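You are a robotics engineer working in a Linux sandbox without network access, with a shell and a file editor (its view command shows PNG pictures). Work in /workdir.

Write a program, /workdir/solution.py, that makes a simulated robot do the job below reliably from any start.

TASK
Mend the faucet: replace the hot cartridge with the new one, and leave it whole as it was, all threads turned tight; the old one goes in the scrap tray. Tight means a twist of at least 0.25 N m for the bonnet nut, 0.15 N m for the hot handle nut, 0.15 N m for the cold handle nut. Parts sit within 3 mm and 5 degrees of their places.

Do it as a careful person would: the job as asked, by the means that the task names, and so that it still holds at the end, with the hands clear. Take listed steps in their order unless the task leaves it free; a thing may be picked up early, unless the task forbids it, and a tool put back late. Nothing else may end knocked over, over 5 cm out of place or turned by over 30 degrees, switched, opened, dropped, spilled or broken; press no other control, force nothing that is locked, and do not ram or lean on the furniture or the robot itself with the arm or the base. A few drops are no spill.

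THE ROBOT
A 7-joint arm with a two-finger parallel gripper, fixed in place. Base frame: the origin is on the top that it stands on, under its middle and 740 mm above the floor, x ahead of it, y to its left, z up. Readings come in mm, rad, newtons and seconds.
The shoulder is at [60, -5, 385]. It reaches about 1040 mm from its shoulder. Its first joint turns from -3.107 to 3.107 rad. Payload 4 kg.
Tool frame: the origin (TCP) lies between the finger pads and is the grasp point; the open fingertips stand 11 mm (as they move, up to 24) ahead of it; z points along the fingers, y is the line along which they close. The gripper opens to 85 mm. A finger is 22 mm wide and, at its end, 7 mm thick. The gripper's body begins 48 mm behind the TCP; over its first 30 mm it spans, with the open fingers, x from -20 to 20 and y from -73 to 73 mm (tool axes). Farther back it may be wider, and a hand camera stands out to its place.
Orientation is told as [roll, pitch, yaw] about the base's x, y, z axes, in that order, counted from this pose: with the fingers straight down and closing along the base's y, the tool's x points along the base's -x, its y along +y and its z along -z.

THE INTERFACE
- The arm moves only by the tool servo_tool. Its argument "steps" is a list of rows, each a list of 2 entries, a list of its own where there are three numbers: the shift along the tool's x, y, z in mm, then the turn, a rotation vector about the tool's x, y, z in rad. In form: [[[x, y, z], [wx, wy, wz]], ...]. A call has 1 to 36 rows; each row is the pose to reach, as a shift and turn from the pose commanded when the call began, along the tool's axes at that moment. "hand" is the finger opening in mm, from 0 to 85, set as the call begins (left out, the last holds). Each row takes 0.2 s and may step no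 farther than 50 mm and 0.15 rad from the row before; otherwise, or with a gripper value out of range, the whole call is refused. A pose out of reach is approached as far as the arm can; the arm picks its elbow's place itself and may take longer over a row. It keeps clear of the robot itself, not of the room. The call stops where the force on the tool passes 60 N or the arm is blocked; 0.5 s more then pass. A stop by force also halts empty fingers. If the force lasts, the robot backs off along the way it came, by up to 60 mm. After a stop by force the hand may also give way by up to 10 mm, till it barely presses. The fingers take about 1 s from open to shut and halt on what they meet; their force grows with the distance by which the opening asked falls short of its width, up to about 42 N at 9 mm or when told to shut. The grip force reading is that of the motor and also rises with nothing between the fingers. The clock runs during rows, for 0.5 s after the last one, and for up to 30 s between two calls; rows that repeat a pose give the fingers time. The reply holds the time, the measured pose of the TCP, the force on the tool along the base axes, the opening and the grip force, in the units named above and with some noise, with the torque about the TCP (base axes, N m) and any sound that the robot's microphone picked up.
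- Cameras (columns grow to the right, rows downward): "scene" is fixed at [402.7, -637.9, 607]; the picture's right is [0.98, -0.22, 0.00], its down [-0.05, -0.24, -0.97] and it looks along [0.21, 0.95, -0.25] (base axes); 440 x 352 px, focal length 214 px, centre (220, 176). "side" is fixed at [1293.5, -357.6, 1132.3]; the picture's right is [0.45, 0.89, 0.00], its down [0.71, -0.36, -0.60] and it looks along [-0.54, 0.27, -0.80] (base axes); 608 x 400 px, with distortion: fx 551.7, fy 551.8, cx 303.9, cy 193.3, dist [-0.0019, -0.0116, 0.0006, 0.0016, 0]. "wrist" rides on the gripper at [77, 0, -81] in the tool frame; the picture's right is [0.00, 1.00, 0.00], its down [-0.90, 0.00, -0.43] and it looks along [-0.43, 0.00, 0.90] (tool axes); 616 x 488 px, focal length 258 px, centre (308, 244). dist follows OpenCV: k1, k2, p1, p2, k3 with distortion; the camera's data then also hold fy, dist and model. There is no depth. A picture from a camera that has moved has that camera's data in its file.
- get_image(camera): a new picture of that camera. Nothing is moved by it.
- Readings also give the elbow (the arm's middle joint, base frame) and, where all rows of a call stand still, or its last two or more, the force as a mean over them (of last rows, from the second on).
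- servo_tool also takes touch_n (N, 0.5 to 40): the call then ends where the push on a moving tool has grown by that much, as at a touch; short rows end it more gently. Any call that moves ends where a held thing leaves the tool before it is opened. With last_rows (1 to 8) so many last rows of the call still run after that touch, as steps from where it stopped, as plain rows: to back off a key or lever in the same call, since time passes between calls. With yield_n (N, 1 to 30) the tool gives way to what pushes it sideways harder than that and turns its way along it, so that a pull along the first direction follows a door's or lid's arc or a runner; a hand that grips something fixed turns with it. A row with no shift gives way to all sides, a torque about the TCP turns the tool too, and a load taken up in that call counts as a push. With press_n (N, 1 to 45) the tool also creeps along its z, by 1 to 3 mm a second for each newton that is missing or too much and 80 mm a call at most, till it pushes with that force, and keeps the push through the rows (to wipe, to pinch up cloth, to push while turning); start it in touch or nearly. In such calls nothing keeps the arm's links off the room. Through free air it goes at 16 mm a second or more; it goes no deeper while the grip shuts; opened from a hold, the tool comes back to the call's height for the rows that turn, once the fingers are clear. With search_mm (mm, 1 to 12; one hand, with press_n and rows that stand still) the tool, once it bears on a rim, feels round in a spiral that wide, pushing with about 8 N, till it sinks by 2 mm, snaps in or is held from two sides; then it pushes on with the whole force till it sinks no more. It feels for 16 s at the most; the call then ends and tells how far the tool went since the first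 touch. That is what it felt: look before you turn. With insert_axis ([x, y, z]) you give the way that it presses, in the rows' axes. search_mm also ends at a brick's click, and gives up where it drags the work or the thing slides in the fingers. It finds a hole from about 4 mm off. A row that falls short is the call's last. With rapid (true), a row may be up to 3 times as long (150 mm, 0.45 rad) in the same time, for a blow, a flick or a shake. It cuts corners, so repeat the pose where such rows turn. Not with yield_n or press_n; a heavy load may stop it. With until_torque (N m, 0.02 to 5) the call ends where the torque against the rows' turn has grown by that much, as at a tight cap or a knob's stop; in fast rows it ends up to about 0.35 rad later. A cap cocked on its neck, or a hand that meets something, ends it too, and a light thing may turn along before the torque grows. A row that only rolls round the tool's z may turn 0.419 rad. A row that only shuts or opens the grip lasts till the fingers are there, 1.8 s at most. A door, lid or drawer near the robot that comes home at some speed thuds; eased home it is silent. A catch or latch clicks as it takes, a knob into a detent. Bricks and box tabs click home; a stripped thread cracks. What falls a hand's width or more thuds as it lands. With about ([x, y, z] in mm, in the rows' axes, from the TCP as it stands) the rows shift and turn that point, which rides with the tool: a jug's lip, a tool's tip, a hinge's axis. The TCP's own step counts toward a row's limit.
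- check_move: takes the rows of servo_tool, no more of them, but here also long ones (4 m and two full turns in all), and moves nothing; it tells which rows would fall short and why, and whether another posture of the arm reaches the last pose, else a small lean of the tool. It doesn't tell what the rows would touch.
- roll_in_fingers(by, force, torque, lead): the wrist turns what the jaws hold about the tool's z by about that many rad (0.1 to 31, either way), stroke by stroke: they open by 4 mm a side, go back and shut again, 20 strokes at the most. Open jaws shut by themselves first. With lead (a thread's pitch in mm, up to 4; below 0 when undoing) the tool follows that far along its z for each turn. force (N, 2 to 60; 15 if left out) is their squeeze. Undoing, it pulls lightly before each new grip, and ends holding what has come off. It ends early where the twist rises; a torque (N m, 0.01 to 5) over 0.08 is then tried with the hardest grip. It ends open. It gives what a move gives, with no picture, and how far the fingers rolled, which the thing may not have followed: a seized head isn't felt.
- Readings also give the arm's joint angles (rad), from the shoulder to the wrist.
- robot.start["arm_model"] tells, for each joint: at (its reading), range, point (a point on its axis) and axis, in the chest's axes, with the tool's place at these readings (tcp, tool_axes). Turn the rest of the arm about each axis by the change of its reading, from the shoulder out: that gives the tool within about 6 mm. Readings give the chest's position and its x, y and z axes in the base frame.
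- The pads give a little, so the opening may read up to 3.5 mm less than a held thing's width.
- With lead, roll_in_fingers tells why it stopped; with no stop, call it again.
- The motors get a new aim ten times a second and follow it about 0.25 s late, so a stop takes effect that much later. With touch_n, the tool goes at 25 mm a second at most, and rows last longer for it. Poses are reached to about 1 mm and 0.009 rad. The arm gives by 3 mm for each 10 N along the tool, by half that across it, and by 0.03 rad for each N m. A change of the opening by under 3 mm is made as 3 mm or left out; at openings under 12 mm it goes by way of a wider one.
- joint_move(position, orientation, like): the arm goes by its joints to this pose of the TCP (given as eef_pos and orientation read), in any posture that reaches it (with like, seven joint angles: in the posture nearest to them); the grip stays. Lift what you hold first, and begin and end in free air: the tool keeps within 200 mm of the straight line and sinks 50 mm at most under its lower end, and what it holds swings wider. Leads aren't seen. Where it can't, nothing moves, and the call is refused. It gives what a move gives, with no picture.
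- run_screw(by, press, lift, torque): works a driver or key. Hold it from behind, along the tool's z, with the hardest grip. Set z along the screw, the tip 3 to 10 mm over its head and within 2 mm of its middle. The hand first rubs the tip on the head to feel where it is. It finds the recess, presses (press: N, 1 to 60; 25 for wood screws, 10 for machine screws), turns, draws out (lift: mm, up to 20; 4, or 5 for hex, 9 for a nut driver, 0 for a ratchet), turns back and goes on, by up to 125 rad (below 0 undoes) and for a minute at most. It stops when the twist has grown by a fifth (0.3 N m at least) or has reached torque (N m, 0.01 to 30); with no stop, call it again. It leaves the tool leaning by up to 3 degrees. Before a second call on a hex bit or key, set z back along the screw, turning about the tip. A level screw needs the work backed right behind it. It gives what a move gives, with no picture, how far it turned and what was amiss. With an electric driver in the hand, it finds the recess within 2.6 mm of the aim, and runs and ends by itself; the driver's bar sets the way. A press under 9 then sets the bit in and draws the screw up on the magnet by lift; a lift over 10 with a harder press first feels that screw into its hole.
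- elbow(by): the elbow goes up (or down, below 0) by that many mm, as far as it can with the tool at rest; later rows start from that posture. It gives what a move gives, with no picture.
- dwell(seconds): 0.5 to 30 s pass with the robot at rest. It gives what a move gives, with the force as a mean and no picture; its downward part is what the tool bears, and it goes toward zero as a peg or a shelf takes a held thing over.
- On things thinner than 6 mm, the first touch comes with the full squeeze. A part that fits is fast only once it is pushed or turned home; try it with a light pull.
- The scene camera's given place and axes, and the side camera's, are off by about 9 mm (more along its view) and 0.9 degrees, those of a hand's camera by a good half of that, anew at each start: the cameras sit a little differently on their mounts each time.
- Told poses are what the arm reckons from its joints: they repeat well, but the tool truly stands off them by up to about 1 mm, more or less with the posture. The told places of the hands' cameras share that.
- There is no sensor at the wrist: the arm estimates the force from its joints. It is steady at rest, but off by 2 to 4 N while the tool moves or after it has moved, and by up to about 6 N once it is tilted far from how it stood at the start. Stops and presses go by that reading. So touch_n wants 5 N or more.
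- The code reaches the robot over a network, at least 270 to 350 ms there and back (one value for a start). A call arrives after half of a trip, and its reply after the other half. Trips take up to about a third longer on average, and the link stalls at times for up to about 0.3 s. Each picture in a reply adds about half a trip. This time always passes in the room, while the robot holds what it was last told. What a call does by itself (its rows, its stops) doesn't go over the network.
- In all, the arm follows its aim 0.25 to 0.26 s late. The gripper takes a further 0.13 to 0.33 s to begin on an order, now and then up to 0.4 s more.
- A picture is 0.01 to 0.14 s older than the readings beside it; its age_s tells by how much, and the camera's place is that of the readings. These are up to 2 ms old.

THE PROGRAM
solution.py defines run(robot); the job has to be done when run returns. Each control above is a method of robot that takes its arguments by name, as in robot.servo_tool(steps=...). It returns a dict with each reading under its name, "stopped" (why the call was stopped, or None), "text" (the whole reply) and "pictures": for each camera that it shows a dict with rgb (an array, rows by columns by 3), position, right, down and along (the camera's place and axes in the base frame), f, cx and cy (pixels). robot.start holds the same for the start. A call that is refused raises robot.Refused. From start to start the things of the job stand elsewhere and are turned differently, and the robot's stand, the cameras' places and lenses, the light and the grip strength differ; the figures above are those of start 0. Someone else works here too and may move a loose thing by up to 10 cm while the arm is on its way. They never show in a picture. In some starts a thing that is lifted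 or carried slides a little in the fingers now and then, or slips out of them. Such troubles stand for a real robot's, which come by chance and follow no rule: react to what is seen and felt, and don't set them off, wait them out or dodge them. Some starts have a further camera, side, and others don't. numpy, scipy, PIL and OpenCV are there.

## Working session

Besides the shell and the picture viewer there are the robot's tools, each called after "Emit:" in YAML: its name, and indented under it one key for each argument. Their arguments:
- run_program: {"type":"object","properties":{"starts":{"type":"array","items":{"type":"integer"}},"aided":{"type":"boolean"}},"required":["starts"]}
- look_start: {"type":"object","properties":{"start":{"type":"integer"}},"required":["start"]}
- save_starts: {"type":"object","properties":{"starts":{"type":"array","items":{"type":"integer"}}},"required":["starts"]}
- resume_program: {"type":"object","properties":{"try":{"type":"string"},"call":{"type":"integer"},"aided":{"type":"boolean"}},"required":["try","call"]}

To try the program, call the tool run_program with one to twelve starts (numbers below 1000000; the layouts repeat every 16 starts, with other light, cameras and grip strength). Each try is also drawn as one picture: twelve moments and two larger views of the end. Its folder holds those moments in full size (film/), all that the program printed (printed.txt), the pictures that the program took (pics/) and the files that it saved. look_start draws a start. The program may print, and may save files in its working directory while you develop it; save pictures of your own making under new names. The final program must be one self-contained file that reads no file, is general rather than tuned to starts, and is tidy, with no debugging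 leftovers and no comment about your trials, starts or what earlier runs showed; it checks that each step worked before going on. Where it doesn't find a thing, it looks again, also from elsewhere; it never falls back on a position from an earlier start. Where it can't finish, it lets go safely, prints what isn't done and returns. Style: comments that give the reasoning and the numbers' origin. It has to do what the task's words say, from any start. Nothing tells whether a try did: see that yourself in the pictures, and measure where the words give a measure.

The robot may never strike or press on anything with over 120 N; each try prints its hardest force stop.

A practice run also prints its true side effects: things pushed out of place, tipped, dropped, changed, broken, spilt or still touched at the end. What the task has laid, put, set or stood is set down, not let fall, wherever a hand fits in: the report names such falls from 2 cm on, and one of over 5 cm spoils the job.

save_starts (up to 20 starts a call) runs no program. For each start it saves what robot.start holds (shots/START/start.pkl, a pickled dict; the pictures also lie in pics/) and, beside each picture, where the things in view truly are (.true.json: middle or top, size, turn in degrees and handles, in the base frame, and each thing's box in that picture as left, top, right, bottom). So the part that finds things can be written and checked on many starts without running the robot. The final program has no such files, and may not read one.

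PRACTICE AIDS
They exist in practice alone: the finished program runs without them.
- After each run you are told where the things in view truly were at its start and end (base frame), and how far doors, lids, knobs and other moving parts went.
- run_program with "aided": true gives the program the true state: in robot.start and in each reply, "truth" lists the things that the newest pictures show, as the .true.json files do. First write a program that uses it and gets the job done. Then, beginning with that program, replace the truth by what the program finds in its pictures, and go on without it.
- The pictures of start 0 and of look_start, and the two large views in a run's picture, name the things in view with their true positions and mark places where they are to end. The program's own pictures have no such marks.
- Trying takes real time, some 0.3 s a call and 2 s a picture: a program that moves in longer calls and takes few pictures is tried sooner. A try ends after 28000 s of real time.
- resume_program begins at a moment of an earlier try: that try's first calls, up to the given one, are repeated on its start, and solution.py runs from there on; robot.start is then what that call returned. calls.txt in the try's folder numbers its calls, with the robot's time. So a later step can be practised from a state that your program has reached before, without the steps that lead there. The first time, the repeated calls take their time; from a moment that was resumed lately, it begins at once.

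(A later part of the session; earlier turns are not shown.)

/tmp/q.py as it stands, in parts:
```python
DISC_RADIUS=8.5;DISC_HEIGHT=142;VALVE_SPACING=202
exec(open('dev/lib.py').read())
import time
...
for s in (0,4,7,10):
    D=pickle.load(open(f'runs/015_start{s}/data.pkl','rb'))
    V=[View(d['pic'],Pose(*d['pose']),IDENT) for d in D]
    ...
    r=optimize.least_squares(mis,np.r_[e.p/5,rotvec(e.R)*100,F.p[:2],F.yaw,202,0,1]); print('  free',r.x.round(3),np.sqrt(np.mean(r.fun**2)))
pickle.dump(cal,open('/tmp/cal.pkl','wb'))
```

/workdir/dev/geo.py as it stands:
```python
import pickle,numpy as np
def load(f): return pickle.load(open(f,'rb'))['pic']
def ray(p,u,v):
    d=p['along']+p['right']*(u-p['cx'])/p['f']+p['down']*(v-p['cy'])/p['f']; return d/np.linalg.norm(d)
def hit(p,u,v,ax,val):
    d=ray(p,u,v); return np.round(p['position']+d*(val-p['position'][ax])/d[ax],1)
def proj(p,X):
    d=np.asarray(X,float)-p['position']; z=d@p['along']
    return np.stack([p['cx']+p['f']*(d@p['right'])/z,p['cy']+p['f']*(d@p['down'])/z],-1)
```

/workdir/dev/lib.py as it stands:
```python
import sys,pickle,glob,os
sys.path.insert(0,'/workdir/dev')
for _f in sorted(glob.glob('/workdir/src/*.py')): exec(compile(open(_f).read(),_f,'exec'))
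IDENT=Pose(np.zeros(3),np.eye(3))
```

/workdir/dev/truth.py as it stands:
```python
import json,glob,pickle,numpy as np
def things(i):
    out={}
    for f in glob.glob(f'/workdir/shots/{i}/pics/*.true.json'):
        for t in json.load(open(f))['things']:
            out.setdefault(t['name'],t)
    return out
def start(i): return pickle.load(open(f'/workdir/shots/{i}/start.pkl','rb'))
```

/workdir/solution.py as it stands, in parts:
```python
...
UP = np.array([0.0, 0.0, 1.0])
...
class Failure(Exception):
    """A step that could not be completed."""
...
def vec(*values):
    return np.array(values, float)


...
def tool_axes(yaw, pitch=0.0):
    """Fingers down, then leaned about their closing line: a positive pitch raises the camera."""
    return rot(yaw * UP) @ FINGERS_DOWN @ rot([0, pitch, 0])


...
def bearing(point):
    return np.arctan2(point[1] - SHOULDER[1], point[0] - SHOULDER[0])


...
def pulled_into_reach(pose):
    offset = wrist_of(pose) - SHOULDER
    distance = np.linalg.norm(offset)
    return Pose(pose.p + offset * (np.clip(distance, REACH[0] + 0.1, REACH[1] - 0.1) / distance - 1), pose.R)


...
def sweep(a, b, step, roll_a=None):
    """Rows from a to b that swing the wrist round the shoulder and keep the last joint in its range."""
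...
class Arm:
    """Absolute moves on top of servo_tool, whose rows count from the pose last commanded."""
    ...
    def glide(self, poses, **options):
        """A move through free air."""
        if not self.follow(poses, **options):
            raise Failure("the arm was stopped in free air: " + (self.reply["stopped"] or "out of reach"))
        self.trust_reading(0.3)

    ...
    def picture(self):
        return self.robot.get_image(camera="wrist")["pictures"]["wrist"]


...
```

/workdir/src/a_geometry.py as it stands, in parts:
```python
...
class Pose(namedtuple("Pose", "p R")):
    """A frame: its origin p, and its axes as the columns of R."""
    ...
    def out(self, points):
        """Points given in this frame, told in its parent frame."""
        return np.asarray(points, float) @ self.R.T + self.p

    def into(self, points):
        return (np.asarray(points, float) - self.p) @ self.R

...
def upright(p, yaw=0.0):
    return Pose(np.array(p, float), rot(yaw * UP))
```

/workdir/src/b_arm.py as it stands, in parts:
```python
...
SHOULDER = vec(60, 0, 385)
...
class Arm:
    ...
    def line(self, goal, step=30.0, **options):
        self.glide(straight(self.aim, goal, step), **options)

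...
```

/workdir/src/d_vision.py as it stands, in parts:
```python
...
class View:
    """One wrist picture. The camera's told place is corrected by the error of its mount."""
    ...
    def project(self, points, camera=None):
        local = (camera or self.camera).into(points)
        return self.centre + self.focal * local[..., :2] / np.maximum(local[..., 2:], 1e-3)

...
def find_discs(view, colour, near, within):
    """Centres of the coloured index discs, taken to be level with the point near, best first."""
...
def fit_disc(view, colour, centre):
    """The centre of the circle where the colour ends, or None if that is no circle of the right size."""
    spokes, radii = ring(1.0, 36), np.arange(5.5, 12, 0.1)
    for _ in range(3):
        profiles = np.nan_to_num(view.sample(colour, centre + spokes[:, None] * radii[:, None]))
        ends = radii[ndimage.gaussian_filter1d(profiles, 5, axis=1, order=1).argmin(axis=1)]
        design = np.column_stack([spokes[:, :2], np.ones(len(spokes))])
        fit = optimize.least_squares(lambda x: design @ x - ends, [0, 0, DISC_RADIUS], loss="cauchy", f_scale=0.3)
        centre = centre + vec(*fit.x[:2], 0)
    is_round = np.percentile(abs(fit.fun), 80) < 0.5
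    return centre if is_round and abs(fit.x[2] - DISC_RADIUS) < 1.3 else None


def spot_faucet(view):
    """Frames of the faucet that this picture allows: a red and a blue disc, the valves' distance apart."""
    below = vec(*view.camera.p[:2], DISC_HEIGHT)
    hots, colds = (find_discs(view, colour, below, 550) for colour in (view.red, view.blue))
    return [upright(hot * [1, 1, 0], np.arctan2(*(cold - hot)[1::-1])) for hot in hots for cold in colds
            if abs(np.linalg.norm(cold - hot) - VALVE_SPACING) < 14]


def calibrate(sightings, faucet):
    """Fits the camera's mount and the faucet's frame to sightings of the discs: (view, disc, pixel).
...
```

```bash
cd /workdir && python - <<'EOF'
s=open('src/d_vision.py').read()
s=s.replace("""    is_round = np.percentile(abs(fit.fun), 80) < 0.5
    return centre if is_round and abs(fit.x[2] - DISC_RADIUS) < 1.3 else None""","""    is_round = np.median(abs(fit.fun)) < 0.4
    return centre if is_round and abs(fit.x[2] - DISC_RADIUS) < 1.1 else None""")
open('src/d_vision.py','w').write(s)
EOF
sed -i 's/DISC_RADIUS=8.5/DISC_RADIUS=8.2/' /tmp/q.py; python /tmp/q.py | grep -v '^\[\[-\?[0-9]'
cat > /tmp/q3.py <<'EOF'
DISC_RADIUS=8.2;DISC_HEIGHT=142;VALVE_SPACING=202
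exec(open('dev/lib.py').read())
cal=pickle.load(open('/tmp/cal.pkl','rb'))
def ortho(v,F,z,x0,x1,y0,y1,k=2):
    X,Y=np.meshgrid(np.arange(x0,x1,1/k),np.arange(y1,y0,-1/k)); P=F.out(np.stack([X,Y,np.full_like(X,z)],-1))
    uv=v.project(P).astype(np.float32); im=cv2.remap(v.rgb[...,::-1].astype(np.uint8),uv[...,0],uv[...,1],cv2.INTER_CUBIC)
    for x in range(-100,400,50): cv2.line(im,(int((x-x0)*k),0),(int((x-x0)*k),8),(0,255,0)); cv2.putText(im,str(x),(int((x-x0)*k),20),0,.35,(0,255,0))
    for y in range(-200,200,50): cv2.line(im,(0,int((y1-y)*k)),(8,int((y1-y)*k)),(0,255,0)); cv2.putText(im,str(y),(10,int((y1-y)*k)),0,.35,(0,255,0))
    return im
ims=[]
for s in (0,4):
    D=pickle.load(open(f'runs/015_start{s}/data.pkl','rb')); e,F=Pose(*cal[s][0]),Pose(*cal[s][1])
    v=View(D[1]['pic'],None,e); print(F.into(v.camera.p))
    ims.append(np.hstack([ortho(v,F,z,-90,300,-200,80) for z in (52,150)]))
cv2.imwrite('/tmp/a.png',np.vstack(ims))
EOF
python /tmp/q3.py
```

```text
[[], [(array([440.,  37.]), 0)], []] 0.8749217987060547
0 10 [-1.9 -4.5  9.5] [ 0.0001 -0.0047 -0.0055] [449.52  39.72   0.  ] -0.02 0.08184079330744964 [449.0, 40.0, 135.0] [651.0, 40.0, 135.0]
  free [-3.82000e-01 -9.66000e-01  1.32900e+00 -1.45000e-01 -4.56000e-01
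 -5.44000e-01  4.49522e+02  3.97420e+01 -0.00000e+00  2.01967e+02
  2.47000e-01  1.01000e+00] 0.23175609321362667
[[(array([ 676., -308.]), 135)], [(array([ 680., -312.]), 135)], []] 0.7797126770019531
4 13 [ 0.1 -0.4  8.9] [ 0.0062 -0.0003  0.0013] [ 679.66 -310.23    0.  ] 135.12 0.10869774556903167 [679.0, -312.0, 135.0] [537.0, -169.0, 135.0]
  free [ 2.00000e-03 -9.20000e-02  1.53500e+00  5.71000e-01  4.20000e-02
  1.13000e-01  6.79649e+02 -3.10222e+02  2.35900e+00  2.01882e+02
  2.41000e-01  1.00500e+00] 0.17912623737694816
[[(array([ 354., -112.]), 0)], [(array([ 356., -112.]), 0)], []] 0.8048844337463379
7 10 [-1.1  2.  -0.4] [-0.011   0.005   0.0032] [ 348.97 -110.22    0.  ] -0.04 0.08280742294317633 [349.0, -110.0, 135.0] [551.0, -110.0, 135.0]
  free [-2.21000e-01  4.11000e-01 -2.52000e-01 -1.09400e+00  4.97000e-01
  3.20000e-01  3.48974e+02 -1.10217e+02 -1.00000e-03  2.02015e+02
  1.88000e-01  1.00200e+00] 0.13526227293301685
[[], [(array([291., -10.]), 0)], []] 0.8112969398498535
10 11 [-0.9 -6.6  3.4] [-0.0024 -0.0023 -0.0116] [299.    -9.61   0.  ] -0.01 0.16094360017933695 [299.0, -10.0, 135.0] [501.0, -10.0, 135.0]
  free [-2.04000e-01 -1.34700e+00  2.64000e-01 -3.31000e-01 -1.36000e-01
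 -1.12700e+00  2.99014e+02 -9.61900e+00 -1.00000e-03  2.01996e+02
  2.75000e-01  1.00900e+00] 0.1847716141804343
[182.21285567   6.12614752 430.80520336]
[ 82.83639928 -17.15213226 432.08665791]
```

View /tmp/a.png

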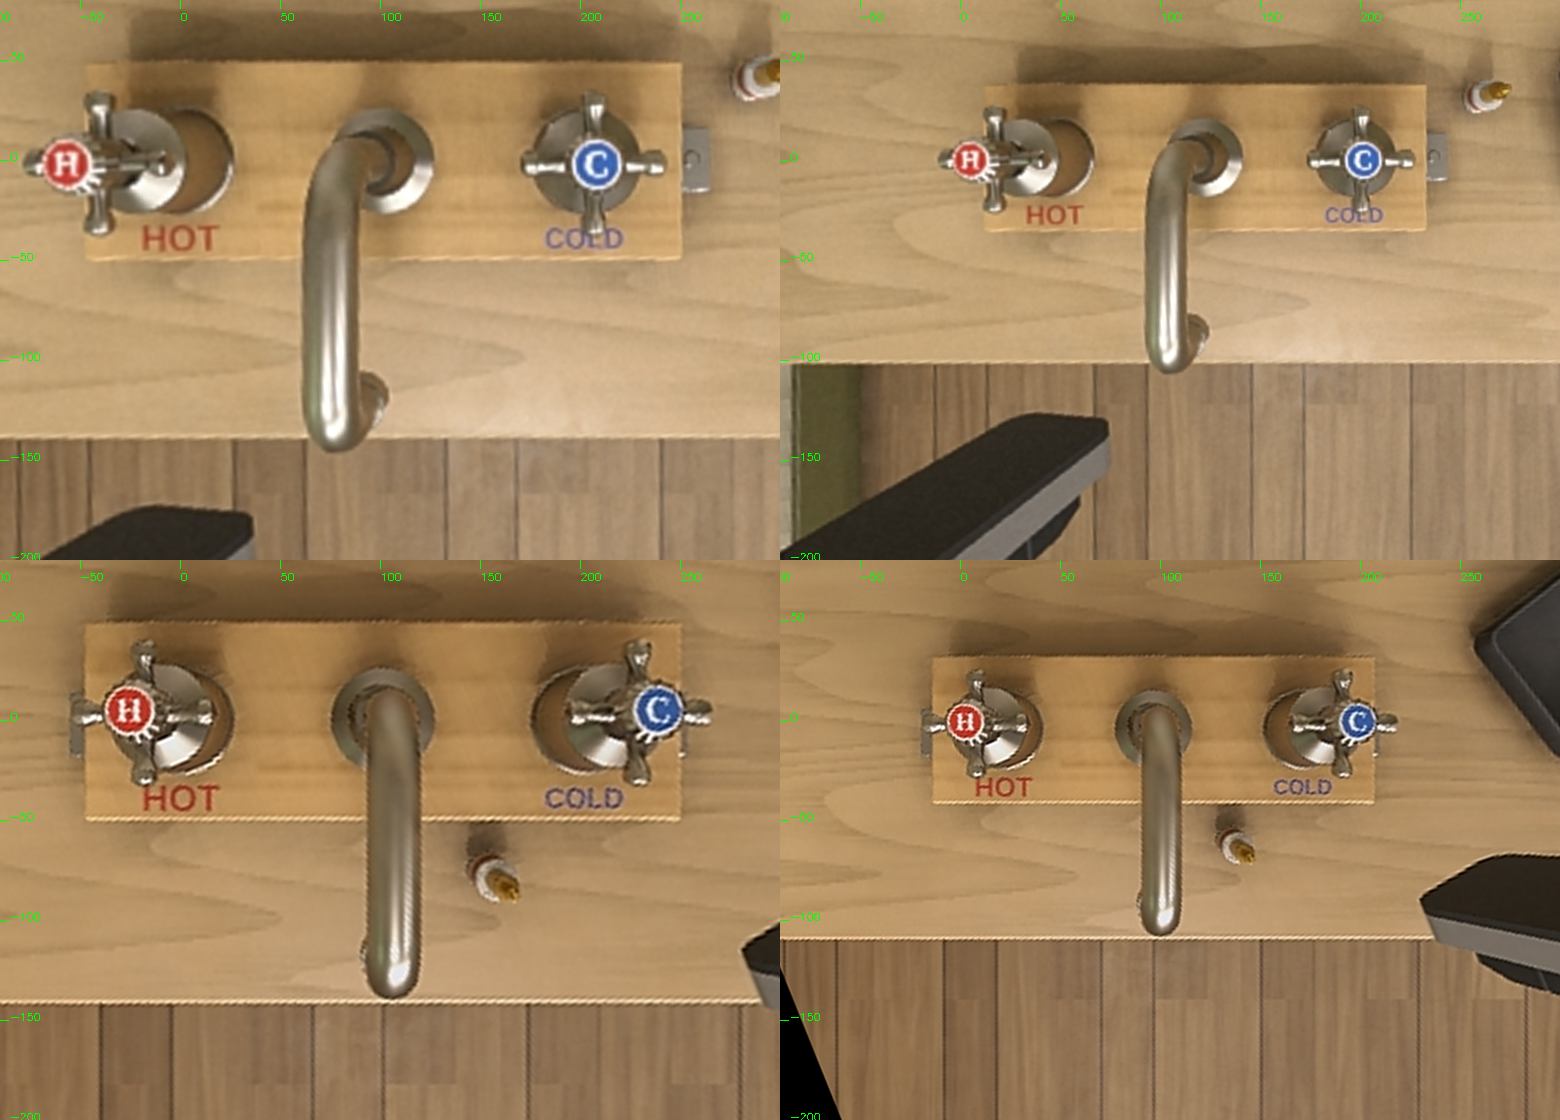

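```bash
cd /workdir && df -h . | tail -1; ls runs/015_start0 runs/015_start0/pics | head -30; cat runs/015_start0/pics/*1_wrist.json | head -20; python - <<'EOF'
exec(open('dev/lib.py').read())
from truth import *
import geo
ims=[]
for s in (9,11,0,2):
    st=start(s); T=things(s); c=T['new cartridge']['centre'] if s in (9,11) else np.array(T['hot handle nut']['centre'])*[1,1,.3]
    row=[]
    for cam,w in (('scene',70),('side',70),('wrist',100)):
        p=st['pictures'][cam]; u,v=geo.proj(p,c); im=cv2.getRectSubPix(np.ascontiguousarray(p['rgb'][:,:,::-1]),(w*3//2,w),(float(u),float(v)))
        row.append(cv2.resize(im,(420,280),interpolation=cv2.INTER_CUBIC))
    ims.append(np.hstack(row))
cv2.imwrite('/tmp/a.png',np.vstack(ims))
EOF
```

```text
/dev/vda        252G  1.7G   80G   3% /
runs/015_start0:
calls.txt
data.pkl
film
film.png
pics
printed.txt
solution.py

runs/015_start0/pics:
000_scene.json
000_scene.png
000_side.json
000_side.png
000_wrist.json
000_wrist.png
004_wrist.json
004_wrist.png
007_wrist.json
007_wrist.png
009_wrist.json
009_wrist.png
013_wrist.json
013_wrist.png
016_wrist.json
016_wrist.png
018_wrist.json
018_wrist.png
021_wrist.json
021_wrist.png
{"position": [503.2, 96.2, 256.7], "right": [0.7158, -0.6983, 0.0022], "down": [-0.6303, -0.6448, 0.4324], "along": [-0.3005, -0.3109, -0.9017], "f": 257.7, "cx": 308.0, "cy": 244.0, "age_s": 0.098}
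```

View /tmp/a.png

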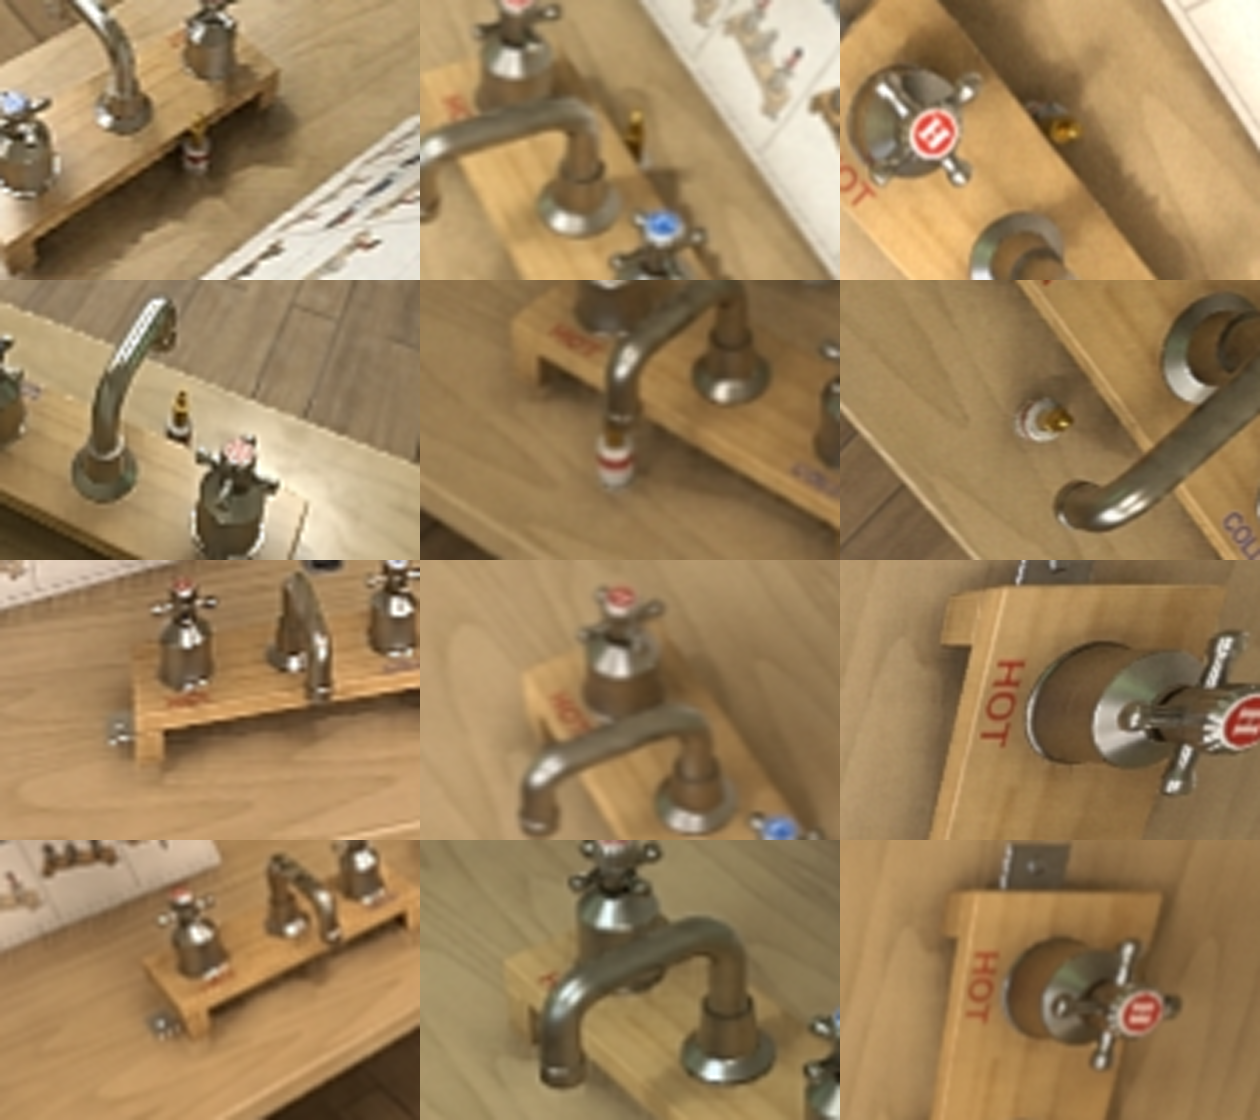

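```bash
cd /workdir && cat > /tmp/q.py <<'EOF'
DISC_RADIUS=8.2;DISC_HEIGHT=142;VALVE_SPACING=202
exec(open('dev/lib.py').read())
from truth import *
for s in range(16):
    st=start(s); T=things(s); h=T['hot handle nut']; F=upright([*h['centre'][:2],0],np.radians(h['yaw']))
    v=View(st['pictures']['wrist'],None,IDENT); p=np.array(st['eef_pos'])
    r=lambda q: int(np.hypot(*(np.array(q)-SHOULDER)[:2]))
    print(s,'yaw',h['yaw'],'tcp',p.round(),'inF',F.into(p)[:2].round(),'base',F.into([0,0,0])[:2].round(),'hot r',r(F.p),'cold r',r(F.out([202,0,0])),'new',F.into(T['new cartridge']['centre'])[:2].round(),r(T['new cartridge']['centre']),'tray',F.into(T['scrap tray inside']['top'])[:2].round(),r(T['scrap tray inside']['top']),[(np.linalg.norm(f.p-F.p).round()) for f in spot_faucet(v)])
EOF
python /tmp/q.py
```

```text
0 yaw 0.0 tcp [ 504. -204.  348.] inF [  56. -244.] base [-449.  -40.] hot r 391 cold r 592 new [298.  44.] 692 tray [445.  32.] 837 [np.float64(14.0)]
1 yaw 0.0 tcp [500. 213. 426.] inF [ 51. 323.] base [-449.  110.] hot r 404 cold r 601 new [337. -94.] 754 tray [379. 143.] 768 []
2 yaw 0.0 tcp [ 431. -160.  391.] inF [  32. -200.] base [-399.  -40.] hot r 341 cold r 542 new [280. -79.] 620 tray [421.  47.] 764 [np.float64(5.0)]
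3 yaw 0.0 tcp [540.  58. 338.] inF [141.  18.] base [-399.  -40.] hot r 341 cold r 542 new [311. -62.] 650 tray [415. 130.] 772 [np.float64(5.0)]
4 yaw 135.0 tcp [411. 195. 365.] inF [ 548. -169.] base [701. 260.] hot r 693 cold r 505 new [161. -83.] 580 tray [436.  66.] 268 []
5 yaw 0.0 tcp [ 493. -186.  358.] inF [ 144. -176.] base [-349.   10.] hot r 289 cold r 491 new [454. -94.] 750 tray [374.  90.] 667 [np.float64(6.0)]
6 yaw 0.0 tcp [459.  29. 434.] inF [110. -11.] base [-349.  -40.] hot r 291 cold r 492 new [158.  86.] 464 tray [364. 107.] 669 [np.float64(2.0)]
7 yaw 0.0 tcp [522. 150. 419.] inF [173. 260.] base [-349.  110.] hot r 309 cold r 503 new [326. -13.] 627 tray [367. 119.] 656 [np.float64(7.0)]
8 yaw 0.0 tcp [367. 261. 405.] inF [-32. 271.] base [-399.   10.] hot r 339 cold r 541 new [362.  70.] 703 tray [356. 192.] 718 [np.float64(24.0)]
9 yaw 45.0 tcp [448. 103. 379.] inF [ -9. -84.] base [-399.  160.] hot r 375 cold r 570 new [62. 58.] 422 tray [410. -41.] 782 [np.float64(6.0)]
10 yaw 0.0 tcp [521. 156. 425.] inF [222. 166.] base [-299.   10.] hot r 239 cold r 441 new [284. -92.] 532 tray [385. 175.] 645 []
11 yaw 45.0 tcp [505. 173. 418.] inF [  30. -225.] base [-449.    9.] hot r 407 cold r 609 new [ 69. -81.] 478 tray [407. -13.] 814 [np.float64(1.0)]
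12 yaw 0.0 tcp [503. -98. 383.] inF [  54. -138.] base [-449.  -40.] hot r 391 cold r 592 new [358. -25.] 747 tray [423.  94.] 822 [np.float64(9.0)]
13 yaw 0.0 tcp [476. 261. 378.] inF [-23. 321.] base [-499.   60.] hot r 443 cold r 643 new [ 278. -116.] 738 tray [349.  86.] 788 [np.float64(8.0)]
14 yaw 0.0 tcp [536. -87. 335.] inF [137. -27.] base [-399.   60.] hot r 344 cold r 544 new [390. -95.] 745 tray [394. 164.] 740 [np.float64(7.0)]
15 yaw 0.0 tcp [416. 141. 348.] inF [ 18. 151.] base [-399.   10.] hot r 339 cold r 541 new [429. -86.] 773 tray [361. 101.] 705 []
```

```bash
cd /workdir && cat > src/c_world.py <<'EOF'


# ------------------------------------------------------------------------------------------ things

# The faucet's frame stands on the table under the hot valve; x points to the cold one, y away from the spout.
VALVE_SPACING = 202.0
DISC_HEIGHT = 142.0
DISC_RADIUS = 8.2
HOT_DISC, COLD_DISC = vec(0, 0, DISC_HEIGHT), vec(VALVE_SPACING, 0, DISC_HEIGHT)
EOF
cat > src/e_job.py <<'EOF'


# --------------------------------------------------------------------------------------------- job

# Above this height of the TCP the hand clears everything on the table, the leaflet (265) included.
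HIGH = 340.0


def hand_at(point, roll=0.0, pitch=0.0):
    """The nearest reachable pose; with roll 0 the camera is on the side away from the base."""
    return pulled_into_reach(Pose(np.array(point, float), tool_axes(bearing(point) + roll - np.pi, pitch)))


class Job:
    def __init__(self, robot):
        self.arm = Arm(robot)
        self.mount_error = upright([0, 0, 0])
        self.faucet = None

    def look(self):
        return View(self.arm.picture(), self.arm.pose, self.mount_error)

    def look_from(self, pose):
        self.arm.glide(sweep(self.arm.aim, pose, 35, self.arm.roll))
        return self.look()

    def find_faucet(self):
        start = self.arm.aim.p
        here = vec(*start[:2], max(start[2], HIGH + 60))
        radial = [vec(np.cos(a), np.sin(a), 0) for a in bearing(here) + vec(0, -0.5, -1, 0.5, 1)]
        lookouts = ([hand_at(here, roll, 0.25) for roll in (0, 2, -2)]
                    + [hand_at(SHOULDER + 350 * way + 40 * UP, 0, 0.55) for way in radial])
        for pose in lookouts:
            for guess in spot_faucet(self.look_from(pose)):
                if self.measure_faucet(guess):
                    return
        raise Failure("the faucet was not found")

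    def measure_faucet(self, guess):
        sightings, self.overviews = [], []

        def sight(view):
            count = len(sightings)
            for disc, colour in ((HOT_DISC, view.red), (COLD_DISC, view.blue)):
                for centre in find_discs(view, colour, guess.out(disc), 40)[:1]:
                    sightings.append((view, disc, view.project(centre)))
            return len(sightings) - count

        for x in (340, 120, -80):
            self.overviews.append(self.look_from(hand_at(guess.out([x, 0, HIGH]), 0, 0.3)))
            sight(self.overviews[-1])
        if len(sightings) < 3:
            return False
        self.mount_error, guess, _ = calibrate(sightings, guess)
        self.look_from(hand_at(guess.out([0, 0, HIGH]), -1))
        for roll, height in ((-1.4, 240), (-2.1, 180), (-1.05, 180), (0, 180), (1.05, 180), (2.1, 180), (1.4, 240)):
            sight(self.look_from(hand_at(guess.out([0, 0, height]), roll)))
        self.mount_error, self.faucet, miss = calibrate(sightings, guess)
        print("faucet", self.faucet.p.round(2), np.degrees(self.faucet.yaw).round(2), len(sightings), miss)
        return True
EOF
cat > dev/log.py <<'EOF'


# ---- dev logging
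import pickle, inspect
LOG = []
class Logged:
    def __init__(self, robot):
        self._r = robot; self.start = robot.start; self.Refused = robot.Refused; self.truth = robot.start.get('truth'); self.n = 0
    def __getattr__(self, name):
        f = getattr(self._r, name)
        def call(**k):
            r = f(**k); self.n += 1
            if r.get('truth') is not None: self.truth = r['truth']
            st = [s.function for s in inspect.stack(0)[1:9]]
            e = {a: b for a, b in r.items() if a != 'pictures'}
            e.update(n=self.n, call=name, stack=st, args={a: b for a, b in k.items() if a != 'steps'}, rows=len(k.get('steps', [])), tag=TAG[0])
            if r.get('pictures', {}).get('wrist'):
                p = dict(r['pictures']['wrist']); p['png'] = cv2.imencode('.png', p.pop('rgb'))[1]; e['pic'] = p
            LOG.append(e)
            return r
        return call
TAG = ['']
def dump(job=None):
    extra = {}
    if job is not None and job.faucet is not None:
        extra = dict(faucet=tuple(job.faucet), mount=tuple(job.mount_error))
    pickle.dump(dict(log=LOG, **extra), open('log.pkl', 'wb'))
EOF
cat > dev/t2.py <<'EOF'
def run(robot):
    job=Job(Logged(robot))
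    try:
        job.find_faucet()
        F=job.faucet
        job.look_from(hand_at(F.out([0,0,HIGH]),0))
        job.look_from(hand_at(F.out([100,150,HIGH]),0,0.3))
        job.look_from(hand_at(F.out([100,-130,HIGH]),0,0.3))
    except Failure as e: print('FAIL',e)
    finally: dump(job)
EOF
cat src/*.py dev/log.py dev/t2.py > solution.py; python -c "import solution"
```

```text
(no output)
```

Emit:
run_program:
  starts: [1,3,4,5,6,8,9,11,13,15]
  aided: true

```text
start 1: the program ran to its end; ended at 54 s after 31 calls; force stops 0; side effects: none; picture: runs/016_start1/film.png
truly, at the start (base frame, mm): new cartridge middle [786.0, -204.0, 40.0], turned -87.0 degrees; trim bell middle [449.0, -110.0, 83.0], turned 0.0 degrees; cross handle middle [449.0, -110.0, 121.0], turned 0.0 degrees; trim bell middle [651.0, -110.0, 83.0], turned 0.0 degrees; cross handle middle [651.0, -110.0, 121.0], turned 0.0 degrees; hot handle nut middle [449.0, -110.0, 135.0], turned 0.0 degrees; cold handle nut middle [651.0, -110.0, 135.0], turned 0.0 degrees; scrap tray inside top [828.0, 33.0, 4.0], turned 7.0 degrees; leaflet middle [468.0, 242.0, 133.0], turned 18.0 degrees
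truly, at the end (base frame, mm): new cartridge middle [786.0, -204.0, 40.0], turned -87.0 degrees; trim bell middle [449.0, -110.0, 83.0], turned 0.0 degrees; cross handle middle [449.0, -110.0, 121.0], turned 0.0 degrees; trim bell middle [651.0, -110.0, 83.0], turned 0.0 degrees; cross handle middle [651.0, -110.0, 121.0], turned 0.0 degrees; hot handle nut middle [449.0, -110.0, 135.0], turned 0.0 degrees; cold handle nut middle [651.0, -110.0, 135.0], turned 0.0 degrees; scrap tray inside top [828.0, 33.0, 4.0], turned 7.0 degrees
faucet [ 449.39 -110.24    0.  ] 0.03 12 0.1578458560940703

start 3: the program ran to its end; ended at 57 s after 31 calls; force stops 0; side effects: none; picture: runs/016_start3/film.png
truly, at the start (base frame, mm): new cartridge middle [710.0, -22.0, 40.0], turned 145.0 degrees; trim bell middle [399.0, 40.0, 83.0], turned 0.0 degrees; cross handle middle [399.0, 40.0, 121.0], turned 0.0 degrees; trim bell middle [601.0, 40.0, 83.0], turned 0.0 degrees; cross handle middle [601.0, 40.0, 121.0], turned 0.0 degrees; hot handle nut middle [399.0, 40.0, 135.0], turned 0.0 degrees; cold handle nut middle [601.0, 40.0, 135.0], turned 0.0 degrees; scrap tray inside top [814.0, 170.0, 4.0], turned 2.0 degrees; scrap tray middle [814.0, 170.0, 14.0], turned 2.0 degrees
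truly, at the end (base frame, mm): new cartridge middle [710.0, -22.0, 40.0], turned 145.0 degrees; trim bell middle [399.0, 40.0, 83.0], turned 0.0 degrees; cross handle middle [399.0, 40.0, 121.0], turned 0.0 degrees; trim bell middle [601.0, 40.0, 83.0], turned 0.0 degrees; cross handle middle [601.0, 40.0, 121.0], turned 0.0 degrees; hot handle nut middle [399.0, 40.0, 135.0], turned 0.0 degrees; cold handle nut middle [601.0, 40.0, 135.0], turned 0.0 degrees; scrap tray inside top [814.0, 170.0, 4.0], turned 2.0 degrees
faucet [399.56  39.78   0.  ] 0.07 14 0.07565353472369907

start 4: the program ran to its end; ended at 35 s after 12 calls; force stops 0; side effects: none; picture: runs/016_start4/film.png
truly, at the start (base frame, mm): new cartridge middle [624.0, -139.0, 40.0], turned 163.0 degrees; trim bell middle [679.0, -312.0, 83.0], turned 135.0 degrees; cross handle middle [679.0, -312.0, 121.0], turned 135.0 degrees; trim bell middle [537.0, -169.0, 83.0], turned 135.0 degrees; cross handle middle [537.0, -169.0, 121.0], turned 135.0 degrees; hot handle nut middle [679.0, -312.0, 135.0], turned 135.0 degrees; cold handle nut middle [537.0, -169.0, 135.0], turned 135.0 degrees; scrap tray inside top [324.0, -51.0, 4.0], turned 173.0 degrees; scrap tray middle [324.0, -51.0, 14.0], turned 173.0 degrees
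truly, at the end (base frame, mm): new cartridge middle [624.0, -139.0, 40.0], turned 163.0 degrees; trim bell middle [679.0, -312.0, 83.0], turned 135.0 degrees; cross handle middle [679.0, -312.0, 121.0], turned 135.0 degrees; trim bell middle [537.0, -169.0, 83.0], turned 135.0 degrees; cross handle middle [537.0, -169.0, 121.0], turned 135.0 degrees; hot handle nut middle [679.0, -312.0, 135.0], turned 135.0 degrees; cold handle nut middle [537.0, -169.0, 135.0], turned 135.0 degrees; scrap tray inside top [324.0, -51.0, 4.0], turned 173.0 degrees; scrap tray middle [324.0, -51.0, 14.0], turned 173.0 degrees
FAIL the arm was stopped in free air: stopped in row 8: the arm was blocked (upper arm on something outside); the commanded pose is now the measured one

start 5: the program ran to its end; ended at 52 s after 31 calls; force stops 0; side effects: none; picture: runs/016_start5/film.png
truly, at the start (base frame, mm): new cartridge middle [803.0, -104.0, 40.0], turned -135.0 degrees; trim bell middle [349.0, -10.0, 83.0], turned 0.0 degrees; cross handle middle [349.0, -10.0, 121.0], turned 0.0 degrees; trim bell middle [551.0, -10.0, 83.0], turned 0.0 degrees; cross handle middle [551.0, -10.0, 121.0], turned 0.0 degrees; hot handle nut middle [349.0, -10.0, 135.0], turned 0.0 degrees; cold handle nut middle [551.0, -10.0, 135.0], turned 0.0 degrees; scrap tray inside top [723.0, 80.0, 4.0], turned -10.0 degrees
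truly, at the end (base frame, mm): new cartridge middle [803.0, -104.0, 40.0], turned -135.0 degrees; trim bell middle [349.0, -10.0, 83.0], turned 0.0 degrees; cross handle middle [349.0, -10.0, 121.0], turned 0.0 degrees; trim bell middle [551.0, -10.0, 83.0], turned 0.0 degrees; cross handle middle [551.0, -10.0, 121.0], turned 0.0 degrees; hot handle nut middle [349.0, -10.0, 135.0], turned 0.0 degrees; cold handle nut middle [551.0, -10.0, 135.0], turned 0.0 degrees; scrap tray inside top [723.0, 80.0, 4.0], turned -10.0 degrees
faucet [348.65 -10.52   0.  ] -0.06 13 0.07384153569672947

start 6: the program ran to its end; ended at 57 s after 31 calls; force stops 0; side effects: none; picture: runs/016_start6/film.png
truly, at the start (base frame, mm): new cartridge middle [507.0, 126.0, 40.0], turned 33.0 degrees; trim bell middle [349.0, 40.0, 83.0], turned 0.0 degrees; cross handle middle [349.0, 40.0, 121.0], turned 0.0 degrees; trim bell middle [551.0, 40.0, 83.0], turned 0.0 degrees; cross handle middle [551.0, 40.0, 121.0], turned 0.0 degrees; hot handle nut middle [349.0, 40.0, 135.0], turned 0.0 degrees; cold handle nut middle [551.0, 40.0, 135.0], turned 0.0 degrees; scrap tray inside top [713.0, 147.0, 4.0], turned 179.0 degrees
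truly, at the end (base frame, mm): new cartridge middle [507.0, 126.0, 40.0], turned 33.0 degrees; trim bell middle [349.0, 40.0, 83.0], turned 0.0 degrees; cross handle middle [349.0, 40.0, 121.0], turned 0.0 degrees; trim bell middle [551.0, 40.0, 83.0], turned 0.0 degrees; cross handle middle [551.0, 40.0, 121.0], turned 0.0 degrees; hot handle nut middle [349.0, 40.0, 135.0], turned 0.0 degrees; cold handle nut middle [551.0, 40.0, 135.0], turned 0.0 degrees; scrap tray inside top [713.0, 147.0, 4.0], turned 179.0 degrees
faucet [349.07  40.19   0.  ] -0.01 13 0.1499869458465639

start 8: the program ran to its end; ended at 80 s after 41 calls; force stops 0; side effects: none; picture: runs/016_start8/film.png
truly, at the start (base frame, mm): new cartridge middle [761.0, 60.0, 40.0], turned 26.0 degrees; trim bell middle [399.0, -10.0, 83.0], turned 0.0 degrees; cross handle middle [399.0, -10.0, 121.0], turned 0.0 degrees; trim bell middle [601.0, -10.0, 83.0], turned 0.0 degrees; cross handle middle [601.0, -10.0, 121.0], turned 0.0 degrees; hot handle nut middle [399.0, -10.0, 135.0], turned 0.0 degrees; cold handle nut middle [601.0, -10.0, 135.0], turned 0.0 degrees; scrap tray inside top [755.0, 182.0, 4.0], turned 6.0 degrees; leaflet middle [402.0, 317.0, 133.0], turned 14.0 degrees
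truly, at the end (base frame, mm): new cartridge middle [761.0, 60.0, 40.0], turned 26.0 degrees; trim bell middle [399.0, -10.0, 83.0], turned 0.0 degrees; cross handle middle [399.0, -10.0, 121.0], turned 0.0 degrees; trim bell middle [601.0, -10.0, 83.0], turned 0.0 degrees; cross handle middle [601.0, -10.0, 121.0], turned 0.0 degrees; hot handle nut middle [399.0, -10.0, 135.0], turned 0.0 degrees; cold handle nut middle [601.0, -10.0, 135.0], turned 0.0 degrees; scrap tray inside top [755.0, 182.0, 4.0], turned 6.0 degrees
faucet [398.26 -10.29   0.  ] -0.07 13 0.14777141048244857

start 9: the program ran to its end; ended at 55 s after 31 calls; force stops 0; side effects: none; picture: runs/016_start9/film.png
truly, at the start (base frame, mm): new cartridge middle [398.0, 254.0, 40.0], turned 173.0 degrees; trim bell middle [395.0, 169.0, 83.0], turned 45.0 degrees; cross handle middle [395.0, 169.0, 121.0], turned 45.0 degrees; trim bell middle [538.0, 312.0, 83.0], turned 45.0 degrees; cross handle middle [538.0, 312.0, 121.0], turned 45.0 degrees; hot handle nut middle [395.0, 169.0, 135.0], turned 45.0 degrees; cold handle nut middle [538.0, 312.0, 135.0], turned 45.0 degrees; scrap tray inside top [714.0, 430.0, 4.0], turned 74.0 degrees; leaflet middle [277.0, 392.0, 133.0], turned 45.0 degrees
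truly, at the end (base frame, mm): new cartridge middle [398.0, 254.0, 40.0], turned 173.0 degrees; trim bell middle [395.0, 169.0, 83.0], turned 45.0 degrees; cross handle middle [395.0, 169.0, 121.0], turned 45.0 degrees; trim bell middle [538.0, 312.0, 83.0], turned 45.0 degrees; cross handle middle [538.0, 312.0, 121.0], turned 45.0 degrees; hot handle nut middle [395.0, 169.0, 135.0], turned 45.0 degrees; cold handle nut middle [538.0, 312.0, 135.0], turned 45.0 degrees; scrap tray inside top [714.0, 430.0, 4.0], turned 74.0 degrees; leaflet middle [277.0, 392.0, 133.0], turned 45.0 degrees
faucet [394.88 169.03   0.  ] 45.07 12 0.055702319563749825

start 11: the program ran to its end; ended at 59 s after 33 calls; force stops 0; side effects: none; picture: runs/016_start11/film.png
truly, at the start (base frame, mm): new cartridge middle [430.0, 303.0, 40.0], turned 104.0 degrees; trim bell middle [324.0, 311.0, 83.0], turned 45.0 degrees; cross handle middle [324.0, 311.0, 121.0], turned 45.0 degrees; trim bell middle [467.0, 453.0, 83.0], turned 45.0 degrees; cross handle middle [467.0, 453.0, 121.0], turned 45.0 degrees; hot handle nut middle [324.0, 311.0, 135.0], turned 45.0 degrees; cold handle nut middle [467.0, 453.0, 135.0], turned 45.0 degrees; scrap tray inside top [621.0, 590.0, 4.0], turned -118.0 degrees
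truly, at the end (base frame, mm): new cartridge middle [430.0, 303.0, 40.0], turned 104.0 degrees; trim bell middle [324.0, 311.0, 83.0], turned 45.0 degrees; cross handle middle [324.0, 311.0, 121.0], turned 45.0 degrees; trim bell middle [467.0, 453.0, 83.0], turned 45.0 degrees; cross handle middle [467.0, 453.0, 121.0], turned 45.0 degrees; hot handle nut middle [324.0, 311.0, 135.0], turned 45.0 degrees; cold handle nut middle [467.0, 453.0, 135.0], turned 45.0 degrees; scrap tray inside top [621.0, 590.0, 4.0], turned -118.0 degrees
faucet [324.84 309.99   0.  ] 44.96 14 0.09259371507803849

start 13: the program ran to its end; ended at 82 s after 39 calls; force stops 0; side effects: none; picture: runs/016_start13/film.png
truly, at the start (base frame, mm): new cartridge middle [777.0, -176.0, 40.0], turned 97.0 degrees; trim bell middle [499.0, -60.0, 83.0], turned 0.0 degrees; cross handle middle [499.0, -60.0, 121.0], turned 0.0 degrees; trim bell middle [701.0, -60.0, 83.0], turned 0.0 degrees; cross handle middle [701.0, -60.0, 121.0], turned 0.0 degrees; hot handle nut middle [499.0, -60.0, 135.0], turned 0.0 degrees; cold handle nut middle [701.0, -60.0, 135.0], turned 0.0 degrees; scrap tray inside top [848.0, 26.0, 4.0], turned -69.0 degrees; leaflet middle [457.0, 281.0, 133.0], turned 6.0 degrees
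truly, at the end (base frame, mm): new cartridge middle [777.0, -176.0, 40.0], turned 97.0 degrees; trim bell middle [499.0, -60.0, 83.0], turned 0.0 degrees; cross handle middle [499.0, -60.0, 121.0], turned 0.0 degrees; trim bell middle [701.0, -60.0, 83.0], turned 0.0 degrees; cross handle middle [701.0, -60.0, 121.0], turned 0.0 degrees; hot handle nut middle [499.0, -60.0, 135.0], turned 0.0 degrees; cold handle nut middle [701.0, -60.0, 135.0], turned 0.0 degrees; scrap tray inside top [848.0, 26.0, 4.0], turned -69.0 degrees
faucet [499.49 -59.96   0.  ] 0.01 12 0.09087685331124362

start 15: the program ran to its end; ended at 56 s after 31 calls; force stops 0; side effects: none; picture: runs/016_start15/film.png
truly, at the start (base frame, mm): new cartridge middle [828.0, -96.0, 40.0], turned -131.0 degrees; trim bell middle [399.0, -10.0, 83.0], turned 0.0 degrees; cross handle middle [399.0, -10.0, 121.0], turned 0.0 degrees; trim bell middle [601.0, -10.0, 83.0], turned 0.0 degrees; cross handle middle [601.0, -10.0, 121.0], turned 0.0 degrees; hot handle nut middle [399.0, -10.0, 135.0], turned 0.0 degrees; cold handle nut middle [601.0, -10.0, 135.0], turned 0.0 degrees; scrap tray inside top [760.0, 91.0, 4.0], turned 172.0 degrees; leaflet middle [416.0, 238.0, 133.0], turned 8.0 degrees
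truly, at the end (base frame, mm): new cartridge middle [828.0, -96.0, 40.0], turned -131.0 degrees; trim bell middle [399.0, -10.0, 83.0], turned 0.0 degrees; cross handle middle [399.0, -10.0, 121.0], turned 0.0 degrees; trim bell middle [601.0, -10.0, 83.0], turned 0.0 degrees; cross handle middle [601.0, -10.0, 121.0], turned 0.0 degrees; hot handle nut middle [399.0, -10.0, 135.0], turned 0.0 degrees; cold handle nut middle [601.0, -10.0, 135.0], turned 0.0 degrees; scrap tray inside top [760.0, 91.0, 4.0], turned 172.0 degrees
faucet [398.64 -10.18   0.  ] 0.02 13 0.10862878595534653
```

View /workdir/runs/016_start4/film.png

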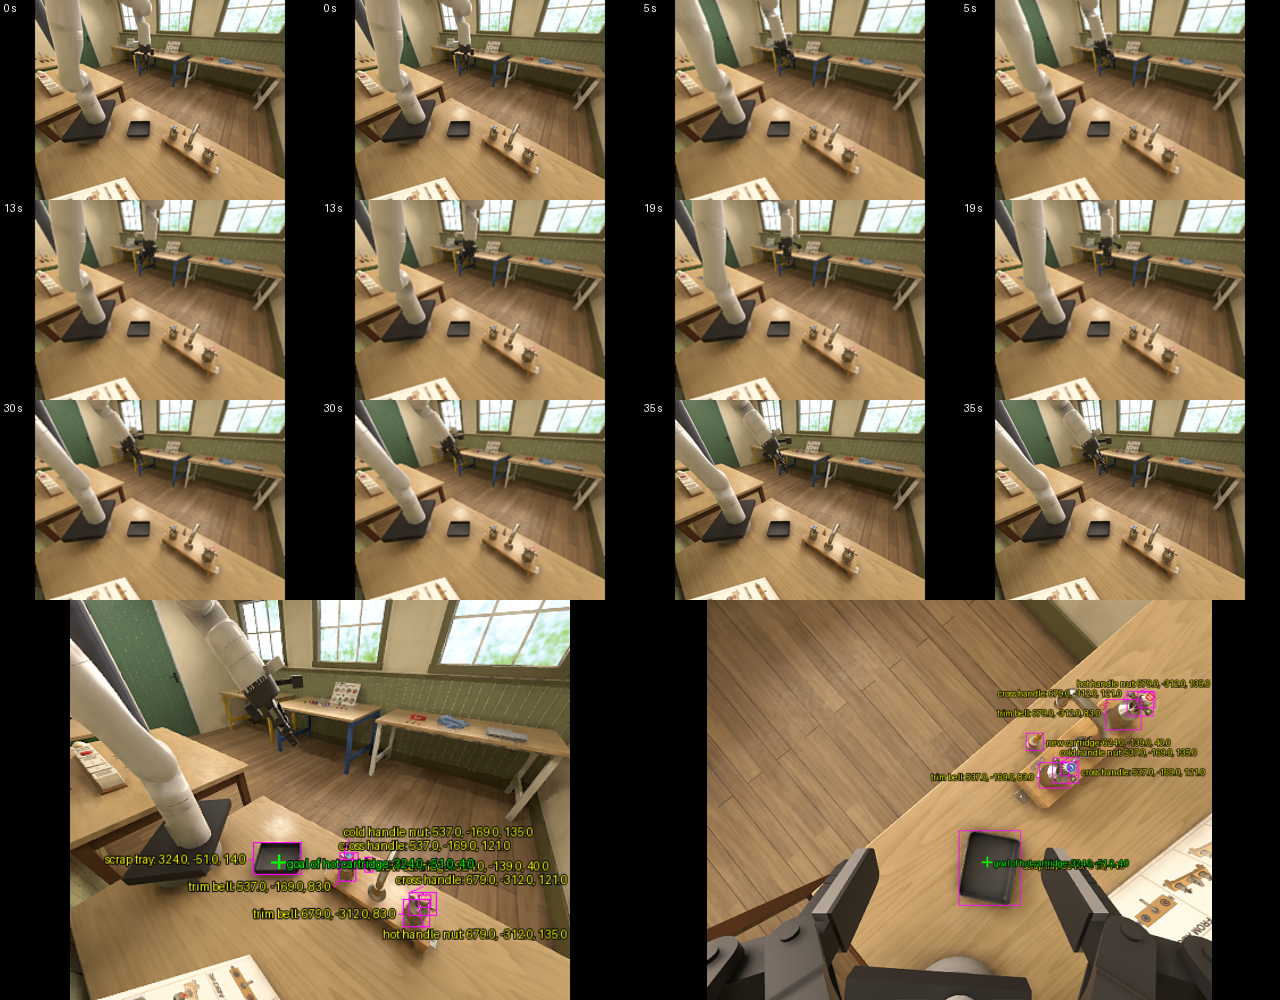

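```bash
cd /workdir && python - <<'EOF'
import pickle
L=pickle.load(open('runs/016_start4/log.pkl','rb'))['log']
for e in L: print(e['n'],e['call'],e['eef_pos'],e['orientation'],e['joint angles'],e['elbow'],e['stopped'])
print(L[-1]['text'])
EOF
```

```text
1 servo_tool [411.6, 194.9, 395.6] [0.07, 0.211, -2.313] [0.229, 0.103, -0.302, 1.817, 0.042, 1.004, 0.278] [102.1, 3.9, 804.0] None
2 servo_tool [410.8, 194.9, 399.6] [0.004, 0.253, -2.631] [0.248, 0.077, -0.279, 1.84, 0.033, 0.976, -0.028] [91.1, 2.0, 804.0] NoneTraceback (most recent call last):
  File "<stdin>", line 3, in <module>
KeyError: 'eef_pos'
```

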